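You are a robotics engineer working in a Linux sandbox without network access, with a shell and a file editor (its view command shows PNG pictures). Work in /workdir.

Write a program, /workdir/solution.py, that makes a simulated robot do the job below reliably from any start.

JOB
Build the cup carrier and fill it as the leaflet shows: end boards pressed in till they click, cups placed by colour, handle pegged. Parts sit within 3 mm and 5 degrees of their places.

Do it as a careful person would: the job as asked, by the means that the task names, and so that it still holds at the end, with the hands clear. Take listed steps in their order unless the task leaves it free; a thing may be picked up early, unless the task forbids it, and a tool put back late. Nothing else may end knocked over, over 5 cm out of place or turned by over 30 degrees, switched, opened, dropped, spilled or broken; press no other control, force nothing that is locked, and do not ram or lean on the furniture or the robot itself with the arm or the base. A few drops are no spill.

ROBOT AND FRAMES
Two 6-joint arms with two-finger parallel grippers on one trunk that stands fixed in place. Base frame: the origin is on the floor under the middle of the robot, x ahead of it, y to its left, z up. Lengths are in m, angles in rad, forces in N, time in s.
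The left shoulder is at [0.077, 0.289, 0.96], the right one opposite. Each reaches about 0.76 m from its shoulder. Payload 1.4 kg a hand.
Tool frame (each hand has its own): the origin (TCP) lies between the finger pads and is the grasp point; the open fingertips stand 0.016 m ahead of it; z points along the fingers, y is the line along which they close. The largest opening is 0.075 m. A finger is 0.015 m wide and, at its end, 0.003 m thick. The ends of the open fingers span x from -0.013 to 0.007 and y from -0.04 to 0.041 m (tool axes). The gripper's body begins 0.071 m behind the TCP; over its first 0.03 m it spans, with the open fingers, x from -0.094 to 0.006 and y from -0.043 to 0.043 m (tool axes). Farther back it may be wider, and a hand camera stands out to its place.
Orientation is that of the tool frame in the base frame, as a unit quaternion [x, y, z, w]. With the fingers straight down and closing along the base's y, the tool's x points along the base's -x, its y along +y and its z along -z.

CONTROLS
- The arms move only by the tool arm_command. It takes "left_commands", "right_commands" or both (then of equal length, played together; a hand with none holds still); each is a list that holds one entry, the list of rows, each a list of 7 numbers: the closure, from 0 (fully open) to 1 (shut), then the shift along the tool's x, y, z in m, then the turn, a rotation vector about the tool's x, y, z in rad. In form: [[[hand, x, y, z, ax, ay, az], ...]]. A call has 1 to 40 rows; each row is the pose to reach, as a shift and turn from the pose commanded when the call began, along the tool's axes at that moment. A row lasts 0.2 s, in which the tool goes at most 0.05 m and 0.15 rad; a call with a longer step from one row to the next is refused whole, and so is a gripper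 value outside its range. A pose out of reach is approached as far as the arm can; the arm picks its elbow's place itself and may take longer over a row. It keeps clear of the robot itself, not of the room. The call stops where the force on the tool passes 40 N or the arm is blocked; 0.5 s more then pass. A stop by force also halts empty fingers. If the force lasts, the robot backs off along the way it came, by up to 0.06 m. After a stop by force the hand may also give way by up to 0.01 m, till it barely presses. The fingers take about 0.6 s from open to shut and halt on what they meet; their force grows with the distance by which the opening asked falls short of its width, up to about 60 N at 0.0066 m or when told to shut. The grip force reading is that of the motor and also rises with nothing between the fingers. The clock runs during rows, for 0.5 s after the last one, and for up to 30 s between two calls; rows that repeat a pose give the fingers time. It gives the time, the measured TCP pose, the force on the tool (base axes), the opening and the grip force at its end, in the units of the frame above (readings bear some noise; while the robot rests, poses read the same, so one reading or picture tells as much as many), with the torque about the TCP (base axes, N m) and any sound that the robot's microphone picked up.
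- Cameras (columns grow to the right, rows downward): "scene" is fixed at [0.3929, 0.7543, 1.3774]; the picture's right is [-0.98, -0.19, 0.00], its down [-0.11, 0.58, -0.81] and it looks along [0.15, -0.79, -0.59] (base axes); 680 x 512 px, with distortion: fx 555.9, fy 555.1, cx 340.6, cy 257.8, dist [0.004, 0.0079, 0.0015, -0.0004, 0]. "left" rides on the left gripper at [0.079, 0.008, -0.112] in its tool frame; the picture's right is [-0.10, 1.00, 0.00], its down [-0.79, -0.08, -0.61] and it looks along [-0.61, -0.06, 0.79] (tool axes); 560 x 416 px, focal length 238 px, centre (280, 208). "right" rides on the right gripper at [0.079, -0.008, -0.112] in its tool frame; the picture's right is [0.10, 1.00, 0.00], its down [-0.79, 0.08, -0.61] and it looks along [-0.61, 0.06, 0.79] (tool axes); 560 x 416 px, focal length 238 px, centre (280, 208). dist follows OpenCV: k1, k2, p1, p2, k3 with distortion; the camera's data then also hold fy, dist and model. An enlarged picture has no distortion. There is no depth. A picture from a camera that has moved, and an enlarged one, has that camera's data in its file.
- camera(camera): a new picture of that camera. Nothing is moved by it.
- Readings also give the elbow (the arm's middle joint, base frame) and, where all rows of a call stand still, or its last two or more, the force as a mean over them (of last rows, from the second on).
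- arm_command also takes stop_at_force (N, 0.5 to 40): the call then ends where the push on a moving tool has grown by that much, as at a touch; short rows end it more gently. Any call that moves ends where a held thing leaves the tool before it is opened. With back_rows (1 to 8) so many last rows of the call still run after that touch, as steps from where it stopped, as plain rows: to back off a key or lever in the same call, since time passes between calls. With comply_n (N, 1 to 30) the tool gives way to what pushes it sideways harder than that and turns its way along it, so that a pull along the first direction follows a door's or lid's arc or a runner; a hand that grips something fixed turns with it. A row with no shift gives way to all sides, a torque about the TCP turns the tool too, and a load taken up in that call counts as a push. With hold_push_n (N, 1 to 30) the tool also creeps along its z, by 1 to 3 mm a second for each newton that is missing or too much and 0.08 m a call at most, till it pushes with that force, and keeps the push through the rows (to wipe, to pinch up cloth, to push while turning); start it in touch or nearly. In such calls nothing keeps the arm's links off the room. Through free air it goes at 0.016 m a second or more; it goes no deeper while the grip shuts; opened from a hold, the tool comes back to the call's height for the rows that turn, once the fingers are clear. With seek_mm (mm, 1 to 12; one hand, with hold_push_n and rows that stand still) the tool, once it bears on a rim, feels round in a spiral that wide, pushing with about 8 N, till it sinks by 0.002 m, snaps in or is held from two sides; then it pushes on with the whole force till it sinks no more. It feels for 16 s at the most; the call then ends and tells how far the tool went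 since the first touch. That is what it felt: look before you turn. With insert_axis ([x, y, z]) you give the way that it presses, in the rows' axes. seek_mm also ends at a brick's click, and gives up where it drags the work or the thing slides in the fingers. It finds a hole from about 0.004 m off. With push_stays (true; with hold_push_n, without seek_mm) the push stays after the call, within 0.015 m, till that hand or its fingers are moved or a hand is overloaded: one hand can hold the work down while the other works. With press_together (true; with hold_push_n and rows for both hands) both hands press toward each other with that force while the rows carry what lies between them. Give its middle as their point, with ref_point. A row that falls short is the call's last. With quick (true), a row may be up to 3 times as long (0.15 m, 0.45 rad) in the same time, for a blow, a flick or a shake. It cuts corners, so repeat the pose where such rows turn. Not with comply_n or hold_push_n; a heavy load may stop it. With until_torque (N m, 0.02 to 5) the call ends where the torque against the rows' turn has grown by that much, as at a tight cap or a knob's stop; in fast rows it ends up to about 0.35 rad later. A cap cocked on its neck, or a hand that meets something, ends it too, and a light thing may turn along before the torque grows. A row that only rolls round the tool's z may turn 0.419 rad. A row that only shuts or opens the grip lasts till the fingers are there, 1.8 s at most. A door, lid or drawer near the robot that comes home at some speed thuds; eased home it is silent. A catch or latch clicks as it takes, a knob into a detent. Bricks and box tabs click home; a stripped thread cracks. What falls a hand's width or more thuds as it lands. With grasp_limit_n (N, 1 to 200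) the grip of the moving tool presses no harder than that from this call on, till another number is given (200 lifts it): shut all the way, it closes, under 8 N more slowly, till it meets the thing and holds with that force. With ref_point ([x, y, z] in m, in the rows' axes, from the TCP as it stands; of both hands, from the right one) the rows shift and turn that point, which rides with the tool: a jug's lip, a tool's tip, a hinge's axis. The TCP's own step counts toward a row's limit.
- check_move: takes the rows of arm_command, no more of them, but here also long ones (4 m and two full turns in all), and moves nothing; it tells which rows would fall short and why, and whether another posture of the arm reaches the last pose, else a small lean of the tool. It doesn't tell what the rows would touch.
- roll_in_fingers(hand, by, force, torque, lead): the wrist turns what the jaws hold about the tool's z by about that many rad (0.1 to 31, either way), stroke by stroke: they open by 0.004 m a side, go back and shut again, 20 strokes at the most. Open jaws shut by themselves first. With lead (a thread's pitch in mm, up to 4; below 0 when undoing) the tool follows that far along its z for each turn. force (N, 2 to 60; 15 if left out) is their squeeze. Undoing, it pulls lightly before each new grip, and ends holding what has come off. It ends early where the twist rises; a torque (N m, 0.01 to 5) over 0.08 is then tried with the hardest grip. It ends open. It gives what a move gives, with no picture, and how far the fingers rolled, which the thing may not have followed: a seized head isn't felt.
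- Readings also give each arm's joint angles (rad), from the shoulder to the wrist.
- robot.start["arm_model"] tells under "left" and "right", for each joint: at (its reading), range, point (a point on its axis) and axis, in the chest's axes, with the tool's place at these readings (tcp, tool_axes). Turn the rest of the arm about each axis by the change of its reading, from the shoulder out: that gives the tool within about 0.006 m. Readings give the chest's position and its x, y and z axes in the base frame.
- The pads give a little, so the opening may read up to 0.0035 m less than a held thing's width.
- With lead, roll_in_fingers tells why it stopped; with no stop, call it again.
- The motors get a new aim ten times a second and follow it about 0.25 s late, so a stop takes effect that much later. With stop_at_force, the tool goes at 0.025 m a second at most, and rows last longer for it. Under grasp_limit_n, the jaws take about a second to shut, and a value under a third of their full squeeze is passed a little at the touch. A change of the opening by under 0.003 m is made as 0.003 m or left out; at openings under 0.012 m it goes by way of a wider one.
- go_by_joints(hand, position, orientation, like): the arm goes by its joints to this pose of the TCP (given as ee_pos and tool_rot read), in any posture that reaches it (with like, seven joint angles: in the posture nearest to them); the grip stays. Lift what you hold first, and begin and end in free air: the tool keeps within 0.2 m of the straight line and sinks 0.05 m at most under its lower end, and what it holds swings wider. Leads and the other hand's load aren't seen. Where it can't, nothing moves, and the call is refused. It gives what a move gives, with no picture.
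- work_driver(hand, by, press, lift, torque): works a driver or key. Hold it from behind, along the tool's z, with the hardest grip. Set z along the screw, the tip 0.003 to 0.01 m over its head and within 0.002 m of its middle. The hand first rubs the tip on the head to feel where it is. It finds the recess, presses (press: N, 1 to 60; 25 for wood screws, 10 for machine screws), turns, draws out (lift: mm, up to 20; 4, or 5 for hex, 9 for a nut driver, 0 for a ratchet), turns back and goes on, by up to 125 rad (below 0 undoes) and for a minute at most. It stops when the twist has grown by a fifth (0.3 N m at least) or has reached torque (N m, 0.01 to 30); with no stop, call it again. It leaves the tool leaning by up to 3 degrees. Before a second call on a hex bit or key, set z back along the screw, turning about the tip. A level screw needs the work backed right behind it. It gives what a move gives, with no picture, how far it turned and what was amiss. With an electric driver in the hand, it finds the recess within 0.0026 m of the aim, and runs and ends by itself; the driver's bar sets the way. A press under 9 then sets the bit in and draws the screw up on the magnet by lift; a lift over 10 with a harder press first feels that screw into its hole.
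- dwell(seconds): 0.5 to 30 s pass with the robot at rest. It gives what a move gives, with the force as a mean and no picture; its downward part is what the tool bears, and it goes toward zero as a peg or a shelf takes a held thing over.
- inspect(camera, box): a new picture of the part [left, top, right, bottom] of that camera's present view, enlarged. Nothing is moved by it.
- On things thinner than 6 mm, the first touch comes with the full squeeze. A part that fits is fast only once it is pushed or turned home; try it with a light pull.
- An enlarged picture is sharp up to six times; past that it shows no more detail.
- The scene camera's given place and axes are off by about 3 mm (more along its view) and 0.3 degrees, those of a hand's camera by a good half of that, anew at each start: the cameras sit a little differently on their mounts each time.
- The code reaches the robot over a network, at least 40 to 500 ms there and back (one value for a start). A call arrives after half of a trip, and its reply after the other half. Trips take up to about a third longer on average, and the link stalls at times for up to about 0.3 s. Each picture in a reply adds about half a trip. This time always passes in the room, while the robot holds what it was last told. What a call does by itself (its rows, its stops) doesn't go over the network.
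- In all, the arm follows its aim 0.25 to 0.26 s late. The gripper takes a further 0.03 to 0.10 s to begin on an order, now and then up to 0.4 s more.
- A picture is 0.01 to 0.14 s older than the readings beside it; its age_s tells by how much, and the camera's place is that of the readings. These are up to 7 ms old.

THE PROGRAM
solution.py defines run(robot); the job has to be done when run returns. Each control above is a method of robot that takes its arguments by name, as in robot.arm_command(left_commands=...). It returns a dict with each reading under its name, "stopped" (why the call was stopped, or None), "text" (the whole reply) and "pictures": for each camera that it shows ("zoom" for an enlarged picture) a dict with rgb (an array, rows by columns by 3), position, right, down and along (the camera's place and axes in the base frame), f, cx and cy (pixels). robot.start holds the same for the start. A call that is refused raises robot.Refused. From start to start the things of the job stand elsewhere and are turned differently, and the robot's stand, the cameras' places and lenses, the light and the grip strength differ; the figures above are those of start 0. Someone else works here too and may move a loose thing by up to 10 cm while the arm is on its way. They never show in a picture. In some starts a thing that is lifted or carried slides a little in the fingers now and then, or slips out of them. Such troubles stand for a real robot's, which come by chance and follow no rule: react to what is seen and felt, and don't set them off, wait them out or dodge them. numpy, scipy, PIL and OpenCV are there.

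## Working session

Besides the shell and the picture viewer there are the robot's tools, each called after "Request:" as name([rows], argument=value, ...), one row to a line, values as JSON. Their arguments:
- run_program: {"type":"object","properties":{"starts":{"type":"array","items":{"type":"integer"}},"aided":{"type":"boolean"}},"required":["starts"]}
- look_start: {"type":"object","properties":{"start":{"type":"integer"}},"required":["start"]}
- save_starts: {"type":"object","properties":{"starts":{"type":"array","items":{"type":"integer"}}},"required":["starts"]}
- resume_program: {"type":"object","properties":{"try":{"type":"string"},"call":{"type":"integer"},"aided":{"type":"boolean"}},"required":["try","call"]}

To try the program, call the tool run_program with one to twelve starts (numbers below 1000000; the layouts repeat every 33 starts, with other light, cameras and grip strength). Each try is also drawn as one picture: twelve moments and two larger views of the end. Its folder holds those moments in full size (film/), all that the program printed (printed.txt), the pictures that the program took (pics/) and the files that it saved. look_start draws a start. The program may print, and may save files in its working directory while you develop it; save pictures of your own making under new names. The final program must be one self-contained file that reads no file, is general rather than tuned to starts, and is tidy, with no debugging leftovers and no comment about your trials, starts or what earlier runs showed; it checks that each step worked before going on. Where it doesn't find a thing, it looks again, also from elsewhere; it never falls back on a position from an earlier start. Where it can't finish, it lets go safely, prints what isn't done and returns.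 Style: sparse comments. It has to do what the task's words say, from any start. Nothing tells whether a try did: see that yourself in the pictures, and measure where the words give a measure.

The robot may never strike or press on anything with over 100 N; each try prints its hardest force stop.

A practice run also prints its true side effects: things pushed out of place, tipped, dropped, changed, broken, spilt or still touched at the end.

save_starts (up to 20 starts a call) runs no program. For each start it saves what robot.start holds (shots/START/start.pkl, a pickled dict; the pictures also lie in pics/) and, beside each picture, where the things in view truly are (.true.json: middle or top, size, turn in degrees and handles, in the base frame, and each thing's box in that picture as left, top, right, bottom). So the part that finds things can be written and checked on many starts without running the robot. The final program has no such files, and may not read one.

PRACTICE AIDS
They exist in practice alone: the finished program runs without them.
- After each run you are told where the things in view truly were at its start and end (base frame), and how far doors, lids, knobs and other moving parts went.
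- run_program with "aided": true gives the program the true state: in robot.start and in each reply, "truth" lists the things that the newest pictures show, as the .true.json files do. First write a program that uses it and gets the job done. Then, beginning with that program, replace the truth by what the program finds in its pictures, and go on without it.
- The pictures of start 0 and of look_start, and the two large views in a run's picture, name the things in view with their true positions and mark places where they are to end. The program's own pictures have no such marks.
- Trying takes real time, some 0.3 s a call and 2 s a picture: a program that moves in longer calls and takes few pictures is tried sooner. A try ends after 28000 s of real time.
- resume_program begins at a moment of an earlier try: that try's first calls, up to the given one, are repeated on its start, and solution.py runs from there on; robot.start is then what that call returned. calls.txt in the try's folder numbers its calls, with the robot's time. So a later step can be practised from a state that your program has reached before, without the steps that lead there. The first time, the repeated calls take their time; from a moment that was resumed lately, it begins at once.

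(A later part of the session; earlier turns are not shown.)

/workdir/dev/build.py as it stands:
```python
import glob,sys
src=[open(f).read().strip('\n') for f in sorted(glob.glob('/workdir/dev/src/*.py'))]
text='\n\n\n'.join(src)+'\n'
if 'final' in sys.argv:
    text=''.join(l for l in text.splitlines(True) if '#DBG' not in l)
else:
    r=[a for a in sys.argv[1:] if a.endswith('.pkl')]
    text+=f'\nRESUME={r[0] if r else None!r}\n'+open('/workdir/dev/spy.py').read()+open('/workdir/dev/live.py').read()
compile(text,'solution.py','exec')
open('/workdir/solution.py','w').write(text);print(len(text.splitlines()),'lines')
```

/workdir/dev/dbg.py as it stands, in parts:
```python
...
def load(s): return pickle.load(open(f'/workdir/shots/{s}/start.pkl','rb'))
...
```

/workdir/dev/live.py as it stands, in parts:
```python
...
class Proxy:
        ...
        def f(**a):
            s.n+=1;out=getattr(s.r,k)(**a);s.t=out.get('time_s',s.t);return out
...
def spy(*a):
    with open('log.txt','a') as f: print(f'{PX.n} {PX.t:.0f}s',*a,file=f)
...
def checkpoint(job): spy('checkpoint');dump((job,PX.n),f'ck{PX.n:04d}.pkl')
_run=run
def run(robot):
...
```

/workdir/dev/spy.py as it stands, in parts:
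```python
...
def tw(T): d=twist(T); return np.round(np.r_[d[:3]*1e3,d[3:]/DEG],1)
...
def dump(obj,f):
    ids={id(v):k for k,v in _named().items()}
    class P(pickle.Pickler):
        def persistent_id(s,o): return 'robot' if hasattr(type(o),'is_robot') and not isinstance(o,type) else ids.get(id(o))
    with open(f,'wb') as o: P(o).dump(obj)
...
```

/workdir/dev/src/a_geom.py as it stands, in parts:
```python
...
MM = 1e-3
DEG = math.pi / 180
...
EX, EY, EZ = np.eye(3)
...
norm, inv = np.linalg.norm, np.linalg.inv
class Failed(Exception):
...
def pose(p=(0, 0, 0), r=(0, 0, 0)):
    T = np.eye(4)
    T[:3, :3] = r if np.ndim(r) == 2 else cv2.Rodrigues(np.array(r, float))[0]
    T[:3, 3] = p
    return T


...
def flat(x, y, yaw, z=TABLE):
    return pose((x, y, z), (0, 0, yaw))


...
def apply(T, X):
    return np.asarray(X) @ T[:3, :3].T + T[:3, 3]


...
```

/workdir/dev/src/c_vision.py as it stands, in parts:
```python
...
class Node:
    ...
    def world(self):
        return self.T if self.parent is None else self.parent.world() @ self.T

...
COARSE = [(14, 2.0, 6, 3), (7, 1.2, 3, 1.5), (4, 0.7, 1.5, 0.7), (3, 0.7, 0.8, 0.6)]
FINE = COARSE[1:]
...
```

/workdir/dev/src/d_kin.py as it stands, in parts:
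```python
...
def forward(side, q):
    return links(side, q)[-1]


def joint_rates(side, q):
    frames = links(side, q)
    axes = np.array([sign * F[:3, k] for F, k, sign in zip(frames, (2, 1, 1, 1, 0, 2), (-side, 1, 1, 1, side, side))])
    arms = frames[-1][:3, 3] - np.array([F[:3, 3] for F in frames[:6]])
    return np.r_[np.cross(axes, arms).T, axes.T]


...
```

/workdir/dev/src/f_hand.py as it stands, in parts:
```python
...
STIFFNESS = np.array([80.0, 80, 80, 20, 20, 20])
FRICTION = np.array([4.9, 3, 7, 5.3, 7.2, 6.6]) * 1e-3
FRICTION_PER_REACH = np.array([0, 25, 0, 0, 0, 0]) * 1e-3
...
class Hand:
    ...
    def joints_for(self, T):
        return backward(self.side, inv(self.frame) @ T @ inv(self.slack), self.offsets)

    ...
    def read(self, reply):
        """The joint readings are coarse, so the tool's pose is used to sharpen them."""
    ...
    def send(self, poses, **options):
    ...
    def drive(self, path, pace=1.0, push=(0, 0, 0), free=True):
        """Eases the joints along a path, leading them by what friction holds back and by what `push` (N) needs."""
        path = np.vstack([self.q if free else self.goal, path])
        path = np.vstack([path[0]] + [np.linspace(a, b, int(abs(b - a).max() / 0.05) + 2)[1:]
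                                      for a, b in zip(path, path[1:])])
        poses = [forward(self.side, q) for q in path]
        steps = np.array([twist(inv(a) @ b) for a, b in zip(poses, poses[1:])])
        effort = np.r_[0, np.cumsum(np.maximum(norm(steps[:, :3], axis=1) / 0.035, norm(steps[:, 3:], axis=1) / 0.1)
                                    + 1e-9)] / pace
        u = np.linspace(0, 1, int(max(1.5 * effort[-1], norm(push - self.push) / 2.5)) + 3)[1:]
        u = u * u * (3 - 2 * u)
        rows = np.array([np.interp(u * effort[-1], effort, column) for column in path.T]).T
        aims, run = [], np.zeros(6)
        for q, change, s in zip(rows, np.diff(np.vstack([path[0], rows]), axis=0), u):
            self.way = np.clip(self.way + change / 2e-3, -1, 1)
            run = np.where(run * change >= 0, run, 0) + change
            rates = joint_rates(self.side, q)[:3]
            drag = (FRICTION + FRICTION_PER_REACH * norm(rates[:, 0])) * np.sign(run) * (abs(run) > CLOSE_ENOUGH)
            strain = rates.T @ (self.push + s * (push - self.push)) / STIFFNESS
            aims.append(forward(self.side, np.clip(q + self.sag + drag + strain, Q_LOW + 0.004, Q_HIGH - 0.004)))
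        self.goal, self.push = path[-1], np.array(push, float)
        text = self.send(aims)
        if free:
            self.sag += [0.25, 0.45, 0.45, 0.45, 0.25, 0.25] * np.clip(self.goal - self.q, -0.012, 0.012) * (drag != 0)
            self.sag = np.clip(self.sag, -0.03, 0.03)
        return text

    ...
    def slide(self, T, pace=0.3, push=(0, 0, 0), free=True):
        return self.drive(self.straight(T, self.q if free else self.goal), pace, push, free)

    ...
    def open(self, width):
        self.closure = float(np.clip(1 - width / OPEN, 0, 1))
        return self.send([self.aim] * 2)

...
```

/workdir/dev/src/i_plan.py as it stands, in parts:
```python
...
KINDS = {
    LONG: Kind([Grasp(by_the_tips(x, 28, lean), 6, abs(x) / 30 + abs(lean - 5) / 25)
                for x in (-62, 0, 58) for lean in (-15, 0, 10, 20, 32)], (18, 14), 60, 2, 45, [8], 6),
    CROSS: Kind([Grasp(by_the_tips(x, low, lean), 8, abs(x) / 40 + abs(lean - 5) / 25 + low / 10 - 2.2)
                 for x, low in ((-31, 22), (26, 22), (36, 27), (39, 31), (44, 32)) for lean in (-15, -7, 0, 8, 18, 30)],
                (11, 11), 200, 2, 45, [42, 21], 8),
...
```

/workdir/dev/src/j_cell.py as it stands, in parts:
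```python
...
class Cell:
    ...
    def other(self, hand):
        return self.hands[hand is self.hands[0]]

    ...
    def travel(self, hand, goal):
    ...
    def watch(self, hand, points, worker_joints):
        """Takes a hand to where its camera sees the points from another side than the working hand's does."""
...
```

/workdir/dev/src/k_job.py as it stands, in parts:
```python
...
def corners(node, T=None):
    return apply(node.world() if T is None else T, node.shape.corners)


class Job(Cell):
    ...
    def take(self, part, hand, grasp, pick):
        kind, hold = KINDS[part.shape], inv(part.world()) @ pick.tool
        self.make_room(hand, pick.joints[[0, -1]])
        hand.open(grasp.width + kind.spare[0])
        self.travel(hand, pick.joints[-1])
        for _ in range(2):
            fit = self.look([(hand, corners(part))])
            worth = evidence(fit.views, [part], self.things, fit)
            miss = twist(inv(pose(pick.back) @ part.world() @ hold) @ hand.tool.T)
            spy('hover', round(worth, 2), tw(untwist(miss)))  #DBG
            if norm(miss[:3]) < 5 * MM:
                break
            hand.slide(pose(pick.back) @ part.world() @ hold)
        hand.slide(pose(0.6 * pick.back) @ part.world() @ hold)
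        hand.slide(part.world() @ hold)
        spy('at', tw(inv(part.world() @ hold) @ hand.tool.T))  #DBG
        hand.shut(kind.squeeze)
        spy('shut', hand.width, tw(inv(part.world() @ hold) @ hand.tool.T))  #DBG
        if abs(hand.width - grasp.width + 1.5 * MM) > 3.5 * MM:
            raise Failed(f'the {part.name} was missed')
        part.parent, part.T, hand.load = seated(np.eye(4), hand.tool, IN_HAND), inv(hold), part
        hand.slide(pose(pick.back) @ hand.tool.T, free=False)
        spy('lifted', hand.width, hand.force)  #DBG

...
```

View /workdir/dev/v/a.png

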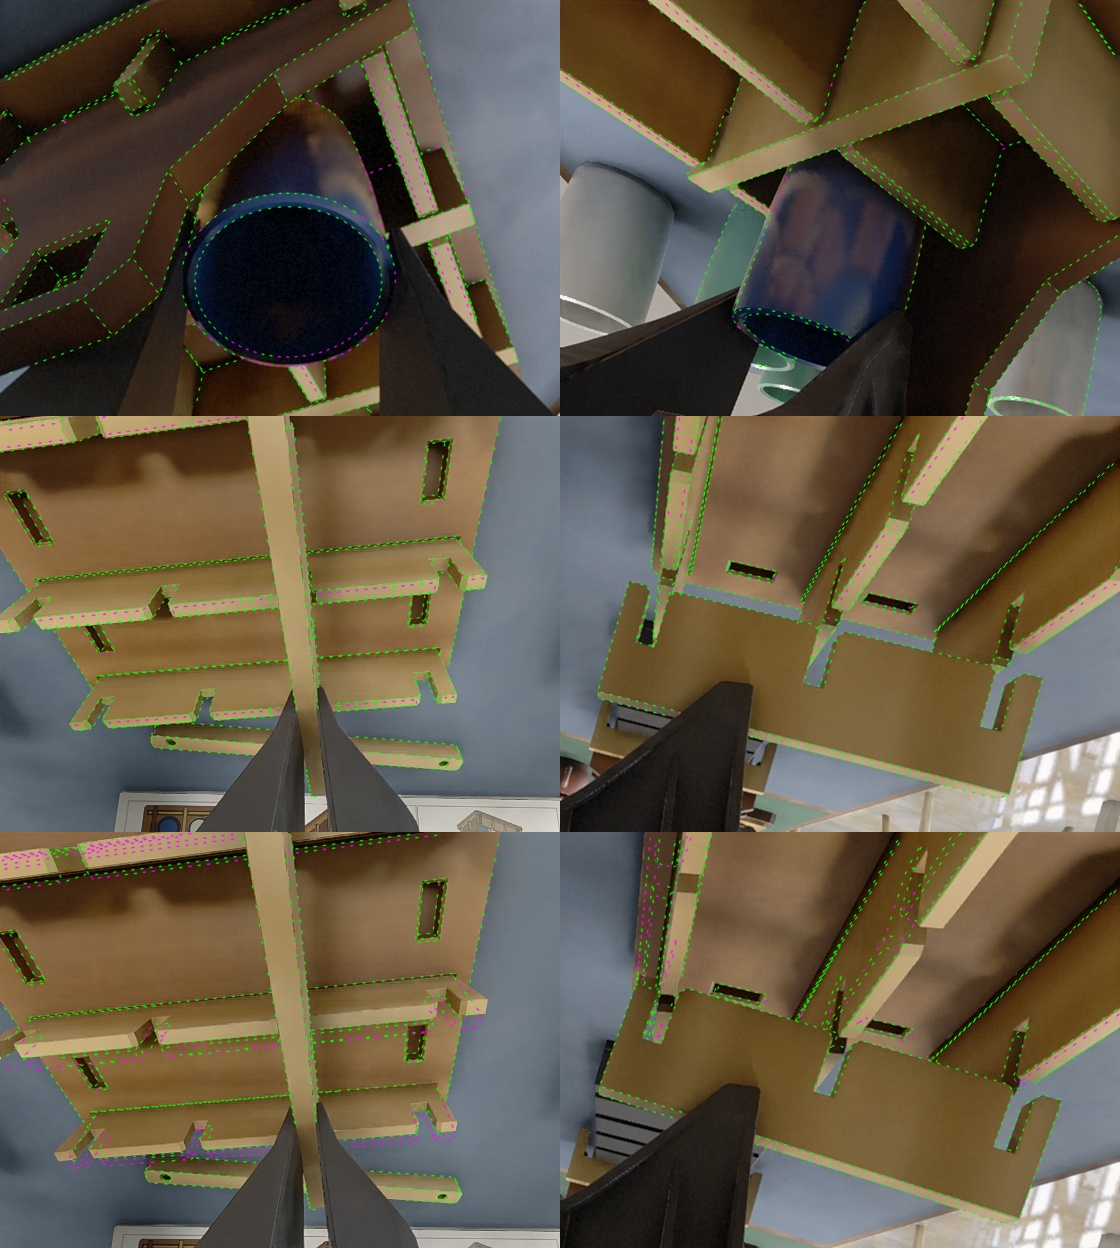

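```bash
cd /workdir/runs; python - <<'EOF'
import cv2,numpy as np
I=[cv2.imread(f) for f in ('017_start1/look0124.jpg','017_start1/look0146.jpg')]
cv2.imwrite('../dev/v/a.png',np.vstack(I))
EOF
grep -h -e ' in ' -e above 017_start*/log.txt | cut -c1-90 | awk '{printf "%s\n",$0}' | head -70 | paste - - | cut -c1-190
```

```text
44 85s    above [-0.4  0.3 14.8  0.1 -0.1 -0.1]	47 88s    in [ 0.2  0.7 -0.2 -0.1 -0.   0.1] [ 2.5 -1.2  2.3]
69 139s    above [-0.9  1.8 12.2  0.1  0.2 -0.1]	72 142s    in [ 0.5  1.7  6.6  0.   0.2 -0.1] [ 3.  -0.9  5.9]
77 148s    above [-0.6  1.7 10.9  0.1  0.2 -0.1]	80 151s    in [ 1.   1.4  7.1  0.1 -0.1 -0.1] [ 0.2 -0.1  3.4]
85 158s    above [ 0.3 -1.6 16.7 -0.1 -0.1 -0.3]	88 161s    in [-0.1 -0.2  1.1 -0.  -0.  -0.3] [-0.4  0.4  1.1]
112 216s    above [-1.4 -0.4 13.4  0.1  0.3  0.1]	115 220s    in [-0.9 -1.3  0.4 -0.2  0.  -0.2] [-1.3  0.8  0.5]
136 265s    above [-0.2 -0.6 47.8 -0.1  0.1 -0.2]	139 268s    in [-2.  -0.2 30.3 -0.2  0.1  0.3] [-1.8  1.7 -0.7]
140 270s    above [-1.  -0.6 27.4 -0.2  0.1  0. ]	143 273s    in [-0.8  0.9 19.7  0.2 -0.2  0.1] [-0.8  2.3  4.8]
148 280s    above [ 0.7  0.3 27.2  0.1  0.1 -0.1]	151 283s    in [ 1.8  1.2 21.9  0.4 -0.8 -0.1] [-1.9  0.8  5.5]
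156 289s    above [ 0.9 -0.8 26.9  0.1 -0.1  0. ]	159 293s    in [ 0.1  0.8 20.1  0.4 -0.1  0.1] [-1.8  1.3  6.2]
164 299s    above [ 1.5 -0.2 27.4  0.  -0.1 -0.3]	167 302s    in [ 0.6 -0.4 18.9  0.1  0.  -0.1] [0.4 0.  7. ]
172 308s    above [-0.9  0.6 27.   0.   0.1  0.1]	175 312s    in [ 0.5 -0.3 20.4 -0.1  0.2  0.1] [-0.6 -0.6  8.2]
  File "solution.py", line 1455, in run	  File "solution.py", line 1393, in run
  File "solution.py", line 1289, in work	  File "solution.py", line 1305, in next_of
  File "solution.py", line 1375, in put	44 83s    above [-0.5  0.8 12.4 -0.3  0.2  0.2]
47 85s    in [-0.9  0.7 -0.5 -0.1 -0.2  0.1] [ 0.4 -1.   2.1]	67 123s    above [-1.7 -0.5  9.4 -0.4  0.2  0. ]
70 125s    in [ 1.1  1.   8.1  0.1 -0.2  0.1] [ 2.  -0.8  4.9]	75 130s    above [-0.  -0.7 12.  -0.2 -0.  -0. ]
78 133s    in [ 0.4 -0.   1.7 -0.1 -0.4  0.2] [-0.3  0.7  0.4]	98 167s    above [-1.5 -0.6 10.3 -0.2  0.5  0. ]
101 169s    in [-1.1  0.6  3.4 -0.1 -0.   0.2] [-0.7 -0.6 -0.4]	124 208s    above [ 1.6  0.1 47.7 -0.3 -0.3  0.2]
127 211s    in [-2.7  4.  40.2  0.5  0.8  0.1] [0.6 1.1 5.1]	129 214s    above [-4.7  3.5 36.9  0.3  1.  -0. ]
132 216s    in [ 6.4  2.3 29.3 -0.4 -0.8  0.1] [2.  0.4 7. ]	137 222s    above [ 7.5  2.5 27.9  0.2 -1.3  0.4]
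140 225s    in [ 8.2  2.  23.6 -0.2 -1.3  0.3] [4.1 0.2 5.5]	145 230s    above [ 1.6  2.  27.5  0.4 -0.   0.3]
148 233s    in [ 1.2  1.4 14.9  0.2  0.1  0.1] [1.2 0.  6.6]	  File "solution.py", line 1455, in run
  File "solution.py", line 1393, in run	  File "solution.py", line 1289, in work
  File "solution.py", line 1300, in next_of	44 75s    above [-1.3  0.5 13.6 -0.2  0.4  0.2]
47 77s    in [-0.2  0.2  7.5 -0.3 -0.3 -0. ] [-0.3  0.3  5.5]	52 81s    above [ 1.4  0.2 14.4 -0.  -0.5 -0. ]
55 83s    in [ 1.   0.8  7.8 -0.1 -0.1  0. ] [-0.3  0.3  6.1]	60 88s    above [ 0.6 -0.4 14.3  0.1  0.  -0.2]
63 90s    in [ 0.4  0.7  9.2  0.2 -0.   0. ] [-0.2  1.5  7.8]	68 94s    above [-1.1  0.5 12.   0.1  0.3 -0.1]
71 97s    in [ 1.8 -0.3  8.7 -0.1 -0.1 -0. ] [0.1 0.  6.6]	76 101s    above [-0.8 -1.3 13.2 -0.   0.  -0.2]
79 103s    in [ 1.1 -1.1  0.4 -0.3 -0.2 -0.1] [ 1.3 -1.2 -0.7]	102 139s    above [-0.1  1.  14.4 -0.2  0.   0.2]
105 141s    in [-0.1  0.4  7.6 -0.  -0.1  0. ] [ 0.4 -0.6  6.7]	110 146s    above [-0.8  0.2 12.6 -0.1  0.1  0. ]
113 148s    in [ 0.4  0.3  8.2 -0.2 -0.4  0. ] [-0.9  1.   5.4]	118 152s    above [-0.7  0.8 12.3  0.1  0.  -0.1]
121 154s    in [ 1.1  1.4  7.6  0.2 -0.2  0.1] [-0.4  0.1  4.7]	126 159s    above [ 1.2  0.2 14.6  0.1 -0.3 -0.1]
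129 161s    in [-0.8 -0.9  0.7  0.   0.  -0.1] [-1.1  0.9  0.8]	150 191s    above [ 0.6 -0.  14.9 -0.1 -0.1  0.1]
153 193s    in [ 0.1 -0.6  2.1 -0.1  0.1 -0.1] [0.  0.3 0.9]	177 239s    above [ 0.6 -1.3 48.6 -0.2  0.  -0. ]
180 242s    in [-0.3 -0.2 32.5  0.1  0.1 -0.1] [0.3 0.3 0.2]	181 243s    above [ 0.4  0.3 26.9  0.1  0.1 -0. ]
```

View /workdir/dev/v/a.png

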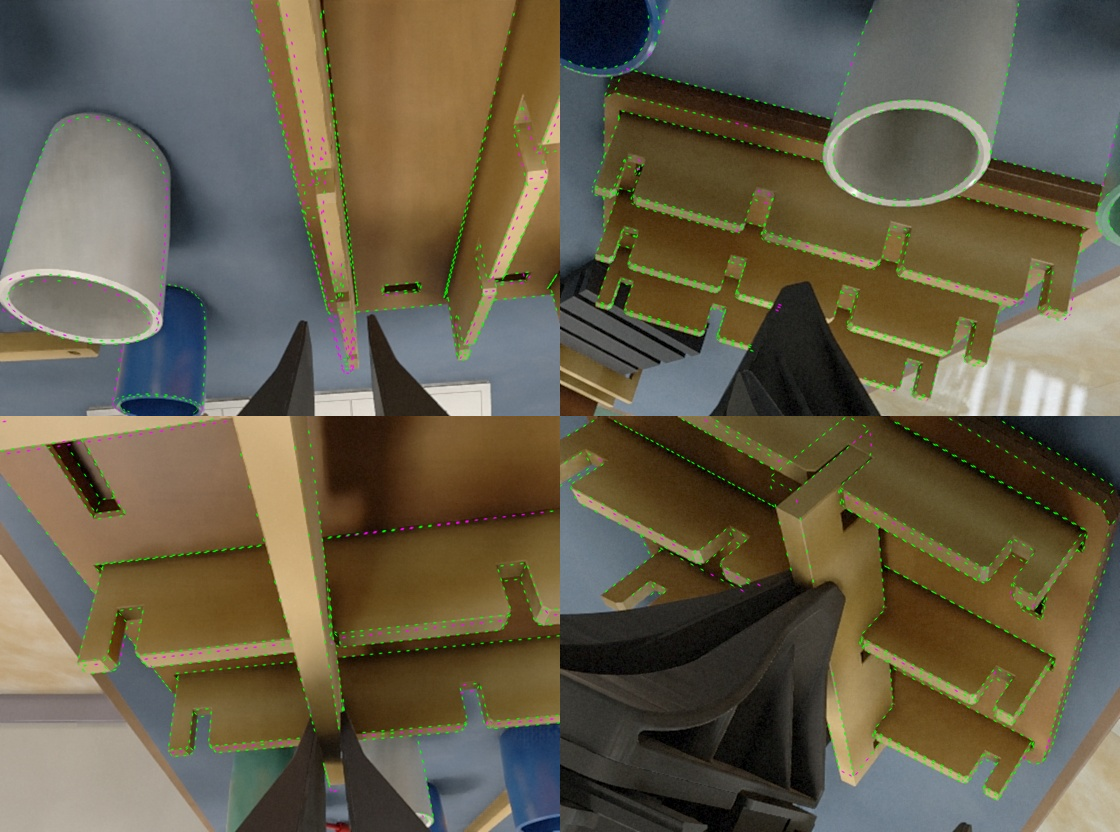

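```bash
cd /workdir/dev; python - <<'EOF'
s=open('build.py').read()
s=s.replace("+open('/workdir/dev/live.py').read()","+open('/workdir/dev/live.py').read()+''.join(open(a).read() for a in sys.argv[1:] if a.endswith('.py'))")
open('build.py','w').write(s)
s=open('src/k_job.py').read()
s=s.replace("""        kind, hold = KINDS[part.shape], inv(part.world()) @ pick.tool
""","""        kind, hold = KINDS[part.shape], grasp.T
        part.T = inv(part.parent.world()) @ pick.part
""")
open('src/k_job.py','w').write(s)
s=open('src/f_hand.py').read()
s=s.replace("""        text = self.send(aims)
""","""        before = self.q  #DBG
        text = self.send(aims)
        spy_move(self, before, drag, pace, free)  #DBG
""")
open('src/f_hand.py','w').write(s)
open('spy.py','a').write("def spy_move(*a): pass\n")
s=open('live.py').read()
s=s.replace("_run=run","""def spy_move(h,before,drag,pace,free):
    with open('moves.pkl','ab') as f: pickle.dump(dict(n=PX.n,side=h.side,q0=before,q=h.q,goal=h.goal,drag=drag,sag=h.sag.copy(),push=h.push,pace=pace,free=free,load=h.load and h.load.name,force=h.force),f)
_run=run""")
open('live.py','w').write(s)
EOF
cat > exp1.py <<'EOF'
def put(self, part, hand, grasp, seat):
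    kind, helper = KINDS[part.shape], self.other(hand);rng=np.random.default_rng(1)
    goal=lambda d,off=np.eye(4): self.base.world() @ seat @ pose(-kind.way * d)@off
    aim=lambda d,off=np.eye(4): goal(d,off) @ inv(part.world()) @ hand.tool.T
    st=lambda: tw(inv(goal(0)) @ part.world())
    def look(stages=FINE):
        focus = np.vstack([corners(part), corners(part, goal(0))]);self.look([(hand, focus), (helper, focus)], stages)
    joints = hand.joints_for(np.array([aim(kind.mouths[0] + 0.025), aim(0)]))[0]
    self.travel(hand, joints[0]);X = apply(goal(kind.mouths[0]), part.shape.dots)
    self.watch(helper, X[np.argsort(-part.shape.dots @ kind.way)[:len(X) // 4:len(X) // 200 + 1]], joints)
    look(COARSE)
    def dither(amp,force,n=18):
        q=hand.goal;rates=joint_rates(hand.side,q)[:3];F=FRICTION+FRICTION_PER_REACH*norm(rates[:,0])
        c=q+hand.sag+rates.T@(-EZ*force)/STIFFNESS;t=np.arange(1,n+1)[:,None]
        env=np.minimum(1,np.minimum(t,n-t)/2)
        rows=c+env*amp*F*np.sin(2*math.pi*t/np.array([4.3,3.4,5.2,3.8,4.7,3.1])+rng.uniform(0,7,6))
        hand.push=-EZ*force;hand.send([forward(hand.side,r) for r in rows])
    def circle_(lat,force,n=18):
        q=hand.goal;J=joint_rates(hand.side,q);t=np.arange(1,n+1)[:,None];env=np.minimum(1,np.minimum(t,n-t)/2);a=2*math.pi*t/5
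        W=np.hstack([env*lat*np.cos(a),env*lat*np.sin(a),-force+0*t,0*t,0*t,env*lat*.06*np.sin(a*1.4)])
        hand.push=-EZ*force;hand.send([forward(hand.side,r) for r in q+hand.sag+W@J/STIFFNESS])
    S=[('d1.5/3',lambda:dither(1.5,3)),('d2.5/3',lambda:dither(2.5,3)),('c4/5',lambda:circle_(4,5)),('d2/7',lambda:dither(2,7))]
    for k in range(40):
        off=flat(*rng.uniform(-1.3,1.3,2)*MM,rng.uniform(-.3,.3)*DEG,0)
        hand.slide(aim(.022,off));hand.slide(aim(.011,off),.15)
        if k%2==0: look()
        a=st();hand.slide(aim(.004,off),.15,free=False);b=st();name,f=S[k%4]
        if b[2]<5.5 and abs(hand.force[2])<3: name='-'
        else: f()
        spy('TRY',name,a[[0,1,2,5]],b[[0,1,2,5]],st()[[0,1,2,5]],hand.force)
        hand.slide(aim(.012),free=False)
    raise Failed('done')
Job.put=put
EOF
python build.py exp1.py
```

```text
1497 lines
```

Request:
run_program(starts=[12,14,1])

```text
start 12: the program ran to its end; ended at 203 s after 114 calls; force stops 1, the hardest at 40 N; side effects: cc long0 is still touched; picture: runs/018_start12/film.png
truly, at the start (base frame, m): carrier base middle [0.421, -0.002, 0.737], turned 97.0 degrees; long slat middle [0.424, 0.287, 0.761], turned 7.0 degrees; long slat middle [0.428, 0.251, 0.761], turned 7.0 degrees; long slat middle [0.432, 0.215, 0.761], turned 7.0 degrees; cross slat middle [0.415, 0.358, 0.757], turned -83.0 degrees; cross slat middle [0.419, 0.323, 0.757], turned -83.0 degrees; tall tea cup middle [0.273, -0.196, 0.766], turned 102.0 degrees; tall tea cup middle [0.376, -0.262, 0.766], turned -148.0 degrees; tall tea cup middle [0.251, -0.276, 0.766], turned 5.0 degrees; tall tea cup middle [0.503, -0.203, 0.766], turned -6.0 degrees; tall tea cup middle [0.392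, -0.179, 0.766], turned -83.0 degrees; tall tea cup middle [0.559, -0.311, 0.766], turned -34.0 degrees; handle bar middle [0.561, 0.037, 0.738], turned 84.0 degrees; handle peg middle [0.439, -0.369, 0.737], turned -45.0 degrees; handle peg middle [0.342, -0.395, 0.761], turned 107.0 degrees; end board middle [0.406, 0.43, 0.805], turned -83.0 degrees
truly, at the end (base frame, m): carrier base middle [0.415, 0.001, 0.737], turned 96.0 degrees; long slat middle [0.353, -0.006, 0.761], turned -84.0 degrees; long slat middle [0.428, 0.251, 0.761], turned 7.0 degrees; long slat middle [0.432, 0.215, 0.761], turned 7.0 degrees; cross slat middle [0.415, 0.358, 0.757], turned -83.0 degrees; cross slat middle [0.419, 0.323, 0.757], turned -83.0 degrees; tall tea cup middle [0.273, -0.196, 0.766], turned 102.0 degrees; tall tea cup middle [0.376, -0.262, 0.766], turned -148.0 degrees; tall tea cup middle [0.251, -0.276, 0.766], turned 5.0 degrees; tall tea cup middle [0.503, -0.203, 0.766], turned -6.0 degrees; tall tea cup middle [0.392, -0.179, 0.766], turned -83.0 degrees; tall tea cup middle [0.559, -0.311, 0.766], turned -34.0 degrees; handle bar middle [0.561, 0.037, 0.738], turned 84.0 degrees; handle peg middle [0.342, -0.395, 0.761], turned 107.0 degrees; end board middle [0.406, 0.43, 0.805], turned -83.0 degrees; end board middle [0.411, 0.394, 0.805], turned -83.0 degrees
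EXC Stopped('the left arm was stopped: stopped in row 12 (left hand): the force on the tool passed its limit at 40 N (the readings are from after the stop); the commanded pose is now the measured one')

start 14: the program ran to its end; ended at 326 s after 207 calls; force stops 1, the hardest at 40 N; side effects: cc long0 is still touched; picture: runs/018_start14/film.png
truly, at the start (base frame, m): carrier base middle [0.365, 0.032, 0.737], turned -45.0 degrees; long slat middle [0.336, 0.288, 0.761], turned 3.0 degrees; long slat middle [0.338, 0.252, 0.761], turned 3.0 degrees; long slat middle [0.339, 0.216, 0.761], turned 3.0 degrees; cross slat middle [0.332, 0.36, 0.757], turned -87.0 degrees; cross slat middle [0.334, 0.324, 0.757], turned -87.0 degrees; tall tea cup middle [0.317, -0.166, 0.766], turned -15.0 degrees; tall tea cup middle [0.33, -0.239, 0.766], turned -92.0 degrees; tall tea cup middle [0.238, -0.181, 0.766], turned 62.0 degrees; tall tea cup middle [0.465, -0.147, 0.766], turned 2.0 degrees; tall tea cup middle [0.395, -0.157, 0.766], turned -13.0 degrees; tall tea cup middle [0.471, -0.237, 0.766], turned 4.0 degrees; handle bar middle [0.623, -0.246, 0.738], turned 68.0 degrees; handle peg middle [0.297, -0.383, 0.737], turned -13.0 degrees; handle peg middle [0.485, -0.362, 0.737], turned 43.0 degrees; end board middle [0.329, 0.432, 0.805], turned -87.0 degrees
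truly, at the end (base frame, m): carrier base middle [0.359, 0.049, 0.737], turned -45.0 degrees; long slat middle [0.314, 0.005, 0.761], turned -45.0 degrees; long slat middle [0.338, 0.252, 0.761], turned 3.0 degrees; long slat middle [0.339, 0.216, 0.761], turned 3.0 degrees; cross slat middle [0.332, 0.36, 0.757], turned -87.0 degrees; cross slat middle [0.334, 0.324, 0.757], turned -87.0 degrees; tall tea cup middle [0.317, -0.166, 0.766], turned -15.0 degrees; tall tea cup middle [0.33, -0.239, 0.766], turned -92.0 degrees; tall tea cup middle [0.238, -0.181, 0.766], turned 62.0 degrees; tall tea cup middle [0.465, -0.147, 0.766], turned 2.0 degrees; tall tea cup middle [0.395, -0.157, 0.766], turned -13.0 degrees; tall tea cup middle [0.471, -0.237, 0.766], turned 4.0 degrees; handle bar middle [0.623, -0.246, 0.738], turned 68.0 degrees; handle peg middle [0.297, -0.383, 0.737], turned -13.0 degrees; handle peg middle [0.485, -0.362, 0.737], turned 43.0 degrees; end board middle [0.329, 0.432, 0.805], turned -87.0 degrees
EXC Stopped('the left arm was stopped: stopped in row 3 (left hand): the force on the tool passed its limit at 40 N (the readings are from after the stop); the commanded pose is now the measured one')

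start 1: the program ran to its end; ended at 572 s after 282 calls; force stops 0; side effects: cc long2 is still touched; picture: runs/018_start1/film.png
truly, at the start (base frame, m): carrier base middle [0.449, -0.005, 0.737], turned 9.0 degrees; long slat middle [0.536, 0.221, 0.761], turned -21.0 degrees; long slat middle [0.523, 0.188, 0.761], turned -21.0 degrees; long slat middle [0.51, 0.154, 0.761], turned -21.0 degrees; cross slat middle [0.562, 0.289, 0.757], turned -111.0 degrees; cross slat middle [0.549, 0.255, 0.757], turned -111.0 degrees; tall tea cup middle [0.388, -0.175, 0.766], turned 101.0 degrees; tall tea cup middle [0.407, -0.3, 0.766], turned -160.0 degrees; tall tea cup middle [0.363, -0.426, 0.766], turned 133.0 degrees; tall tea cup middle [0.469, -0.153, 0.766], turned -124.0 degrees; tall tea cup middle [0.581, -0.162, 0.766], turned -103.0 degrees; tall tea cup middle [0.524, -0.273, 0.766], turned -42.0 degrees; handle bar middle [0.631, -0.345, 0.738], turned -85.0 degrees; handle peg middle [0.405, -0.5, 0.737], turned 46.0 degrees; handle peg middle [0.457, -0.372, 0.737], turned 55.0 degrees; end board middle [0.588, 0.356, 0.805], turned -111.0 degrees
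truly, at the end (base frame, m): carrier base middle [0.452, -0.008, 0.737], turned 9.0 degrees; long slat middle [0.536, 0.221, 0.761], turned -21.0 degrees; long slat middle [0.523, 0.188, 0.761], turned -21.0 degrees; long slat middle [0.452, 0.027, 0.769], turned 7.0 degrees; cross slat middle [0.562, 0.289, 0.757], turned -111.0 degrees; cross slat middle [0.549, 0.255, 0.757], turned -111.0 degrees; tall tea cup middle [0.388, -0.175, 0.766], turned 101.0 degrees; tall tea cup middle [0.407, -0.3, 0.766], turned -160.0 degrees; tall tea cup middle [0.363, -0.426, 0.766], turned 133.0 degrees; tall tea cup middle [0.469, -0.153, 0.766], turned -124.0 degrees; tall tea cup middle [0.581, -0.162, 0.766], turned -103.0 degrees; tall tea cup middle [0.524, -0.273, 0.766], turned -42.0 degrees; handle bar middle [0.631, -0.345, 0.738], turned -85.0 degrees; handle peg middle [0.405, -0.5, 0.737], turned 46.0 degrees; handle peg middle [0.457, -0.372, 0.737], turned 55.0 degrees; end board middle [0.588, 0.356, 0.805], turned -111.0 degrees
EXC Failed('done')
```

```bash
cd /workdir/runs; for d in 018_*; do echo $d; grep TRY $d/log.txt | cut -d' ' -f4- | sed 's/  */ /g; s/\[ /[/g' | sort -s -k1,1 | paste - - ; done
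```

```text
018_start1
- [-0.3 0.4 10.6 -0.3] [-0.4 0.1 4.5 -0.2] [-0.4 0.1 4.5 -0.2] [0.6 -0.3 -0.2]	c4/5 [2.3 -2.3 13.8 -0. ] [1.5 -2. 8.3 -0.1] [-1.3 -3.8 8.2 -0.5] [2.9 0.4 6.8]
c4/5 [0.3 -6.3 7.7 -1.3] [2.2 -5.9 7.7 -1. ] [1.9 -6.2 6.5 -1.1] [-1.7 3.8 20.4]	c4/5 [0.8 -9.9 7.8 -0.8] [2. -9.9 8. -0.6] [2.4 -9.4 7.3 -0.6] [-3.4 3.9 19.4]
c4/5 [1.6 -11.5 7.7 -0.5] [2.5 -12. 7.5 -0.3] [2.5 -11.9 6.7 -0.4] [-2.6 3.3 22. ]	c4/5 [2.5 -12.7 7.8 -0.7] [3.5 -13.1 8.6 -0.8] [3.8 -13.1 8. -0.7] [-2.5 2.3 21.8]
c4/5 [3.6 -13.6 7.8 -0.8] [4.2 -14.5 7.6 -1. ] [4.1 -14.2 6.4 -1.1] [-4.4 2.9 20.1]	c4/5 [4.8 -14.6 7.9 -0.9] [5.3 -15.6 7.5 -0.9] [5.8 -15.4 6.5 -1.1] [-4.1 3.1 20.1]
c4/5 [9.6 -19.7 7.5 -1.2] [11.2 -20.4 8.2 -1.1] [11.6 -20.2 7.5 -1.2] [-3.1 3.1 19.5]	c4/5 [16.3 -30.7 4.7 -1.1] [16.3 -32. 5.7 -1.2] [16.2 -31.3 4.9 -1.2] [-1.6 2.4 15.2]
c4/5 [9.9 -29.6 4. -1.9] [9.9 -30.4 4.9 -1.9] [9.7 -30.1 4.4 -1.9] [-3.7 2.4 15.4]	d1.5/3 [0.5 -3.5 7.5 -0.9] [2. -3.3 7.2 -1. ] [2.5 -3. 6.3 -1.1] [-2.1 5.6 20.1]
d1.5/3 [0.4 -8.6 7.8 -1.1] [1.4 -8.6 7.9 -0.7] [1.8 -8.6 7.9 -0.7] [0. 1.9 19.3]	d1.5/3 [1.1 -10.8 7.8 -0.6] [2.8 -11.4 8.9 -0.6] [3.1 -11.5 8.7 -0.5] [-2.2 2.8 18.8]
d1.5/3 [2. -12.2 7.8 -0.6] [2.7 -13.1 8.2 -0.6] [2.5 -12.9 7.3 -0.7] [-2.4 1.6 18.6]	d1.5/3 [3. -13.2 7.8 -0.7] [3.7 -13.8 7.6 -0.8] [3.5 -13.7 6.8 -0.9] [-3.5 1.7 17.7]
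d1.5/3 [4.1 -14.1 7.9 -0.8] [4.5 -14.8 6.8 -0.9] [5. -14.7 6.2 -1. ] [-4.3 2.8 17.8]	d1.5/3 [5.9 -15.2 7.8 -1. ] [6.5 -16.2 7.7 -1. ] [7.9 -15.5 7.3 -0.9] [-5.3 5. 18.8]
d1.5/3 [11.7 -24. 7.6 -1.5] [12.5 -25.4 8.2 -1.4] [13.9 -24.3 8. -1.3] [-4.7 2.6 18.2]	d1.5/3 [9.2 -28.6 4.3 -1.7] [9.4 -28.1 4.8 -1.5] [9.7 -27.7 4.6 -1.6] [-3.4 1.2 16.1]
d2.5/3 [2. -2.5 14.2 0. ] [1.4 -2.3 6.5 -0. ] [0.5 -3.5 6.4 -0.2] [-2.2 2.2 3.6]	d2.5/3 [1.7 -5.2 6.9 -1.3] [2.5 -6.1 8.4 -1.3] [2.3 -6.4 8.2 -1.3] [0.4 3.5 19.2]
d2.5/3 [1. -8.9 7.4 -0.8] [1.4 -10.3 8.6 -0.8] [1.6 -10.4 8.4 -1.2] [-1.5 1.9 19.4]	d2.5/3 [2.2 -12. 8. -0.6] [2.3 -12.7 9.1 -0.5] [2.6 -12.9 8.8 -0.7] [-2.8 2.3 18.6]
d2.5/3 [3. -13.5 7.9 -0.8] [2.4 -15.1 8.8 -0.8] [2.5 -15.2 8.5 -1. ] [-2.8 2.8 18.5]	d2.5/3 [3.2 -14.3 7.3 -1. ] [3.1 -16.1 8.4 -1.1] [5.3 -14.4 8.6 -0.9] [-2.9 1.8 18.5]
d2.5/3 [4.5 -15.1 7.1 -1.1] [4.8 -16.9 8.2 -1.2] [5.6 -16.6 8. -1.3] [-5.2 3.1 17.3]	d2.5/3 [10.6 -18.9 7.4 -1.1] [10.2 -20.9 8. -1.2] [10.7 -20.8 7.9 -1.3] [-2. 2.3 16. ]
d2.5/3 [15.1 -27.9 6.8 -1.1] [15.4 -29.2 7.9 -1.1] [15.8 -29. 7.7 -1.1] [-2.6 1.5 14.3]	d2.5/3 [8.5 -27.4 4. -1.9] [8.9 -28.3 5.1 -1.9] [9. -28.4 5. -2. ] [-4.2 2.2 15.5]
d2/7 [-2.8 -3.5 5.8 -0.8] [-1.9 -4.6 7.3 -0.9] [-1.8 -4.5 6.5 -1.2] [-1.8 3.2 19.8]	d2/7 [1.4 -7.6 7.7 -0.9] [2.2 -8.5 8.7 -1. ] [2. -8.5 7.9 -1.2] [-2.6 1.7 23.2]
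d2/7 [1.9 -10.7 7.8 -0.6] [2.4 -11.6 8.9 -0.6] [2. -11.5 8.2 -0.7] [-3.7 3.9 22. ]	d2/7 [2. -13.2 7.6 -0.6] [2.2 -14.2 8.8 -0.7] [2.9 -13.3 7.8 -0.8] [-4.9 2.1 21.5]
d2/7 [3.3 -13.9 7.9 -0.8] [3.4 -15.1 8.9 -0.9] [3.5 -14.7 8.2 -1. ] [-2.5 2.3 22.4]	d2/7 [3.8 -15.6 7.8 -0.9] [3.8 -16.7 8.6 -1.2] [4.3 -16.3 8. -1. ] [-2.8 1.7 22.6]
d2/7 [5.4 -16.7 7.6 -1.2] [5.5 -17.5 8.6 -1.2] [6.7 -16.7 7.7 -1.2] [-6.4 3.8 23.2]	d2/7 [14.8 -24.4 6.9 -1.2] [14.4 -25.9 8. -1.3] [15.4 -24.5 7.1 -1.2] [-5.2 3.7 19.3]
d2/7 [12.6 -32. 4.3 -1.6] [11.4 -34.2 5.4 -1.8] [12.5 -32.5 4.3 -1.5] [-4.6 2.3 18.3]	d2/7 [8. -28. 3.9 -1.5] [8.1 -28.8 4.7 -1.6] [8.3 -28.6 3.9 -1.8] [-5.5 1.9 19.1]
018_start12
c4/5 [2.7 0.3 13.3 0.4] [-0.6 0.9 6.1 0.5] [-0.8 -3.4 -0.4 0.2] [-2.6 1.9 0.6]	c4/5 [1.2 1.9 10.3 0.1] [1.7 2.8 8.5 0.2] [0.7 4.1 7.2 0.3] [1.7 -0.8 4.9]
c4/5 [3.9 2.2 15.5 -0.1] [4. 1.4 8.6 -0.1] [1.5 2.1 7.1 -0.3] [-1.7 2.1 3. ]	d1.5/3 [-0.8 3.2 10.2 0.2] [1. 3.9 7.6 0.1] [0.8 4.1 7.5 -0. ] [-1. 1.3 3.7]
d1.5/3 [3.4 1.8 13.4 -0.2] [3.1 -0.4 8.5 -0.3] [-0.9 -1.6 0.1 -0.1] [-1.5 1.1 -0.9]	d1.5/3 [-0.4 -0.7 10.4 -0.1] [-0.4 -0.2 6.9 -0.1] [-1.1 -1.3 -0.7 0.1] [1.8 -1.5 0.9]
d2.5/3 [-0.8 1.2 12.2 -0.1] [0.6 2.3 8.5 -0.1] [-1.4 -0.2 2.4 -0.2] [-1.6 1.3 -0.3]	d2.5/3 [0.2 -0.7 13.4 0.1] [0.9 -0.8 7.4 0. ] [-1.9 -3.9 0.6 -0.2] [-0.2 -0.7 -0.8]
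d2.5/3 [1.7 1.1 11.4 0.2] [1.6 -0.6 6.2 0. ] [-1.6 -1.4 0.3 0.2] [-0.8 1.1 0. ]	d2/7 [2.8 0.3 15.2 0.3] [2. -1. 8. 0.2] [-1.1 -3.4 -1.1 -0.1] [-0.3 -1.2 3.5]
d2/7 [0.8 1.3 14. 0.1] [0.9 1.6 8.1 0.1] [-2.1 -0.5 -0.5 0.2] [-1.6 2.2 2.9]	
018_start14
- [4.2 -2.1 15. 0. ] [-0. -1.5 3.9 0.1] [-0. -1.5 3.9 0.1] [-1.2 0.9 -0.9]	- [-0.4 -0.6 12.6 0.2] [0.6 -0.1 5.3 0.1] [0.6 -0.1 5.3 0.1] [1. -1.4 -0.8]
- [3.1 -1.9 13.3 -0.2] [-0.2 -1. 4.2 -0.1] [-0.2 -1. 4.2 -0.1] [-0.5 1.9 0.2]	c4/5 [2.7 -1.3 13.9 0.3] [1.5 -0.7 6.1 0.2] [-1.7 -0.1 0.3 -0. ] [0.7 -0.4 2.3]
c4/5 [4.9 -0.2 14.3 -0.1] [1.1 0.8 7.2 0. ] [0.1 0.9 0.8 0.2] [-1.1 0.9 1. ]	c4/5 [5.5 -1.5 13.4 -0.2] [3.6 -1.3 7.7 -0.2] [8.7 -1.2 3.8 -0.3] [-1.4 0.7 1.2]
c4/5 [2.8 -1.1 13.8 0.3] [0.8 -1.2 7.6 0.1] [9.8 -0.4 4.2 0. ] [0.5 -0.7 4.5]	c4/5 [1.7 -0.9 14.1 0.1] [0.5 0.5 7.7 -0. ] [2.3 1.2 0.8 0. ] [0.1 -1.8 2.3]
c4/5 [5.2 -2. 14.1 0.1] [3.9 0.6 7.5 0.4] [10.4 0.5 3.9 0.3] [-1.9 1.4 2.1]	d1.5/3 [0.8 0.7 12.4 -0.2] [0.7 1.1 8.1 -0.1] [0.9 1.3 8. -0. ] [-0.3 -0.5 5.4]
d1.5/3 [5.4 -2.2 13.6 -0.2] [1.6 -1.2 5.8 -0. ] [-0.2 -0.5 0.5 0.1] [-0.2 0.7 0. ]	d1.5/3 [2.6 -0.9 13.9 0.2] [0.1 -1.7 7.7 0.1] [-1.8 -1.1 0.5 0. ] [-0.1 0.6 -0.5]
d1.5/3 [4.3 -2.6 12.7 -0.1] [1.5 -1. 6. 0. ] [-0.5 -2.1 0.5 -0.1] [-0.6 -0.1 -1.1]	d1.5/3 [3.8 -1.1 13.9 -0.6] [4. -0.5 6.9 -0.1] [4.1 -0. 6.4 -0.1] [-1.5 0.2 1.5]
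d1.5/3 [1. -0.1 14.6 0.1] [1. -0.4 7. 0.2] [-0.3 -0.9 0.5 0.2] [1.1 -0.9 0.4]	d2.5/3 [1.1 0.2 14. -0. ] [-1. 0.6 8. 0.1] [-1.3 0.1 0.6 -0.2] [-0.8 -0.2 -1. ]
d2.5/3 [1.3 -0.7 13.9 0.2] [0.6 -0.2 7.6 0.3] [-2.2 -1.3 0.6 0.1] [0.3 -0.5 0.2]	d2.5/3 [3. -1.1 14. 0. ] [-0.2 -1.6 6.6 -0.1] [-0.9 -2.1 0.2 0. ] [0.3 -0.8 -0.1]
d2.5/3 [2.7 -0.7 13.2 0. ] [0.8 -1.3 6.2 -0.1] [-1.1 -1.5 0.3 -0.1] [-0.3 0. 0.7]	d2.5/3 [3.6 -0.4 15.6 -0. ] [0.7 -0.3 7.2 -0.1] [-1. -0.9 1.4 -0.3] [-0.9 0.2 -0.7]
d2.5/3 [3.5 0.9 13.3 -0.1] [2.7 1.2 8.1 -0.1] [-0.1 0.2 0.2 -0.1] [-0.9 1. -0.3]	d2.5/3 [1.7 0.5 14.1 -0.1] [1.8 -0.1 8.2 -0.1] [-0.8 -0.3 0.7 -0.2] [-1.8 -0.1 0.4]
d2/7 [2. -0.4 14.2 0.2] [1.2 -0.7 7.1 0.1] [-2.7 -2.2 -0.4 -0.1] [0.8 0.9 5.1]	d2/7 [3.1 -1.8 13.1 0. ] [2.7 -1.9 7.3 -0. ] [-1.3 -1.5 -0.5 0. ] [-1.2 0.7 2.6]
d2/7 [0.5 0.5 13. -0. ] [0.8 1.1 6.1 0. ] [-2.3 1.2 -0.3 0.2] [-1.3 1.2 4.2]	d2/7 [0.8 -0.4 13. -0. ] [1. -1.2 6.9 -0. ] [-0.9 -1.6 -0.2 -0. ] [1.5 -1.2 3.6]
d2/7 [2.9 -0.3 14.2 0.4] [3.6 0.8 7.3 0.5] [1. 0.8 -0. 0.2] [1.1 -1.1 5.1]	
```

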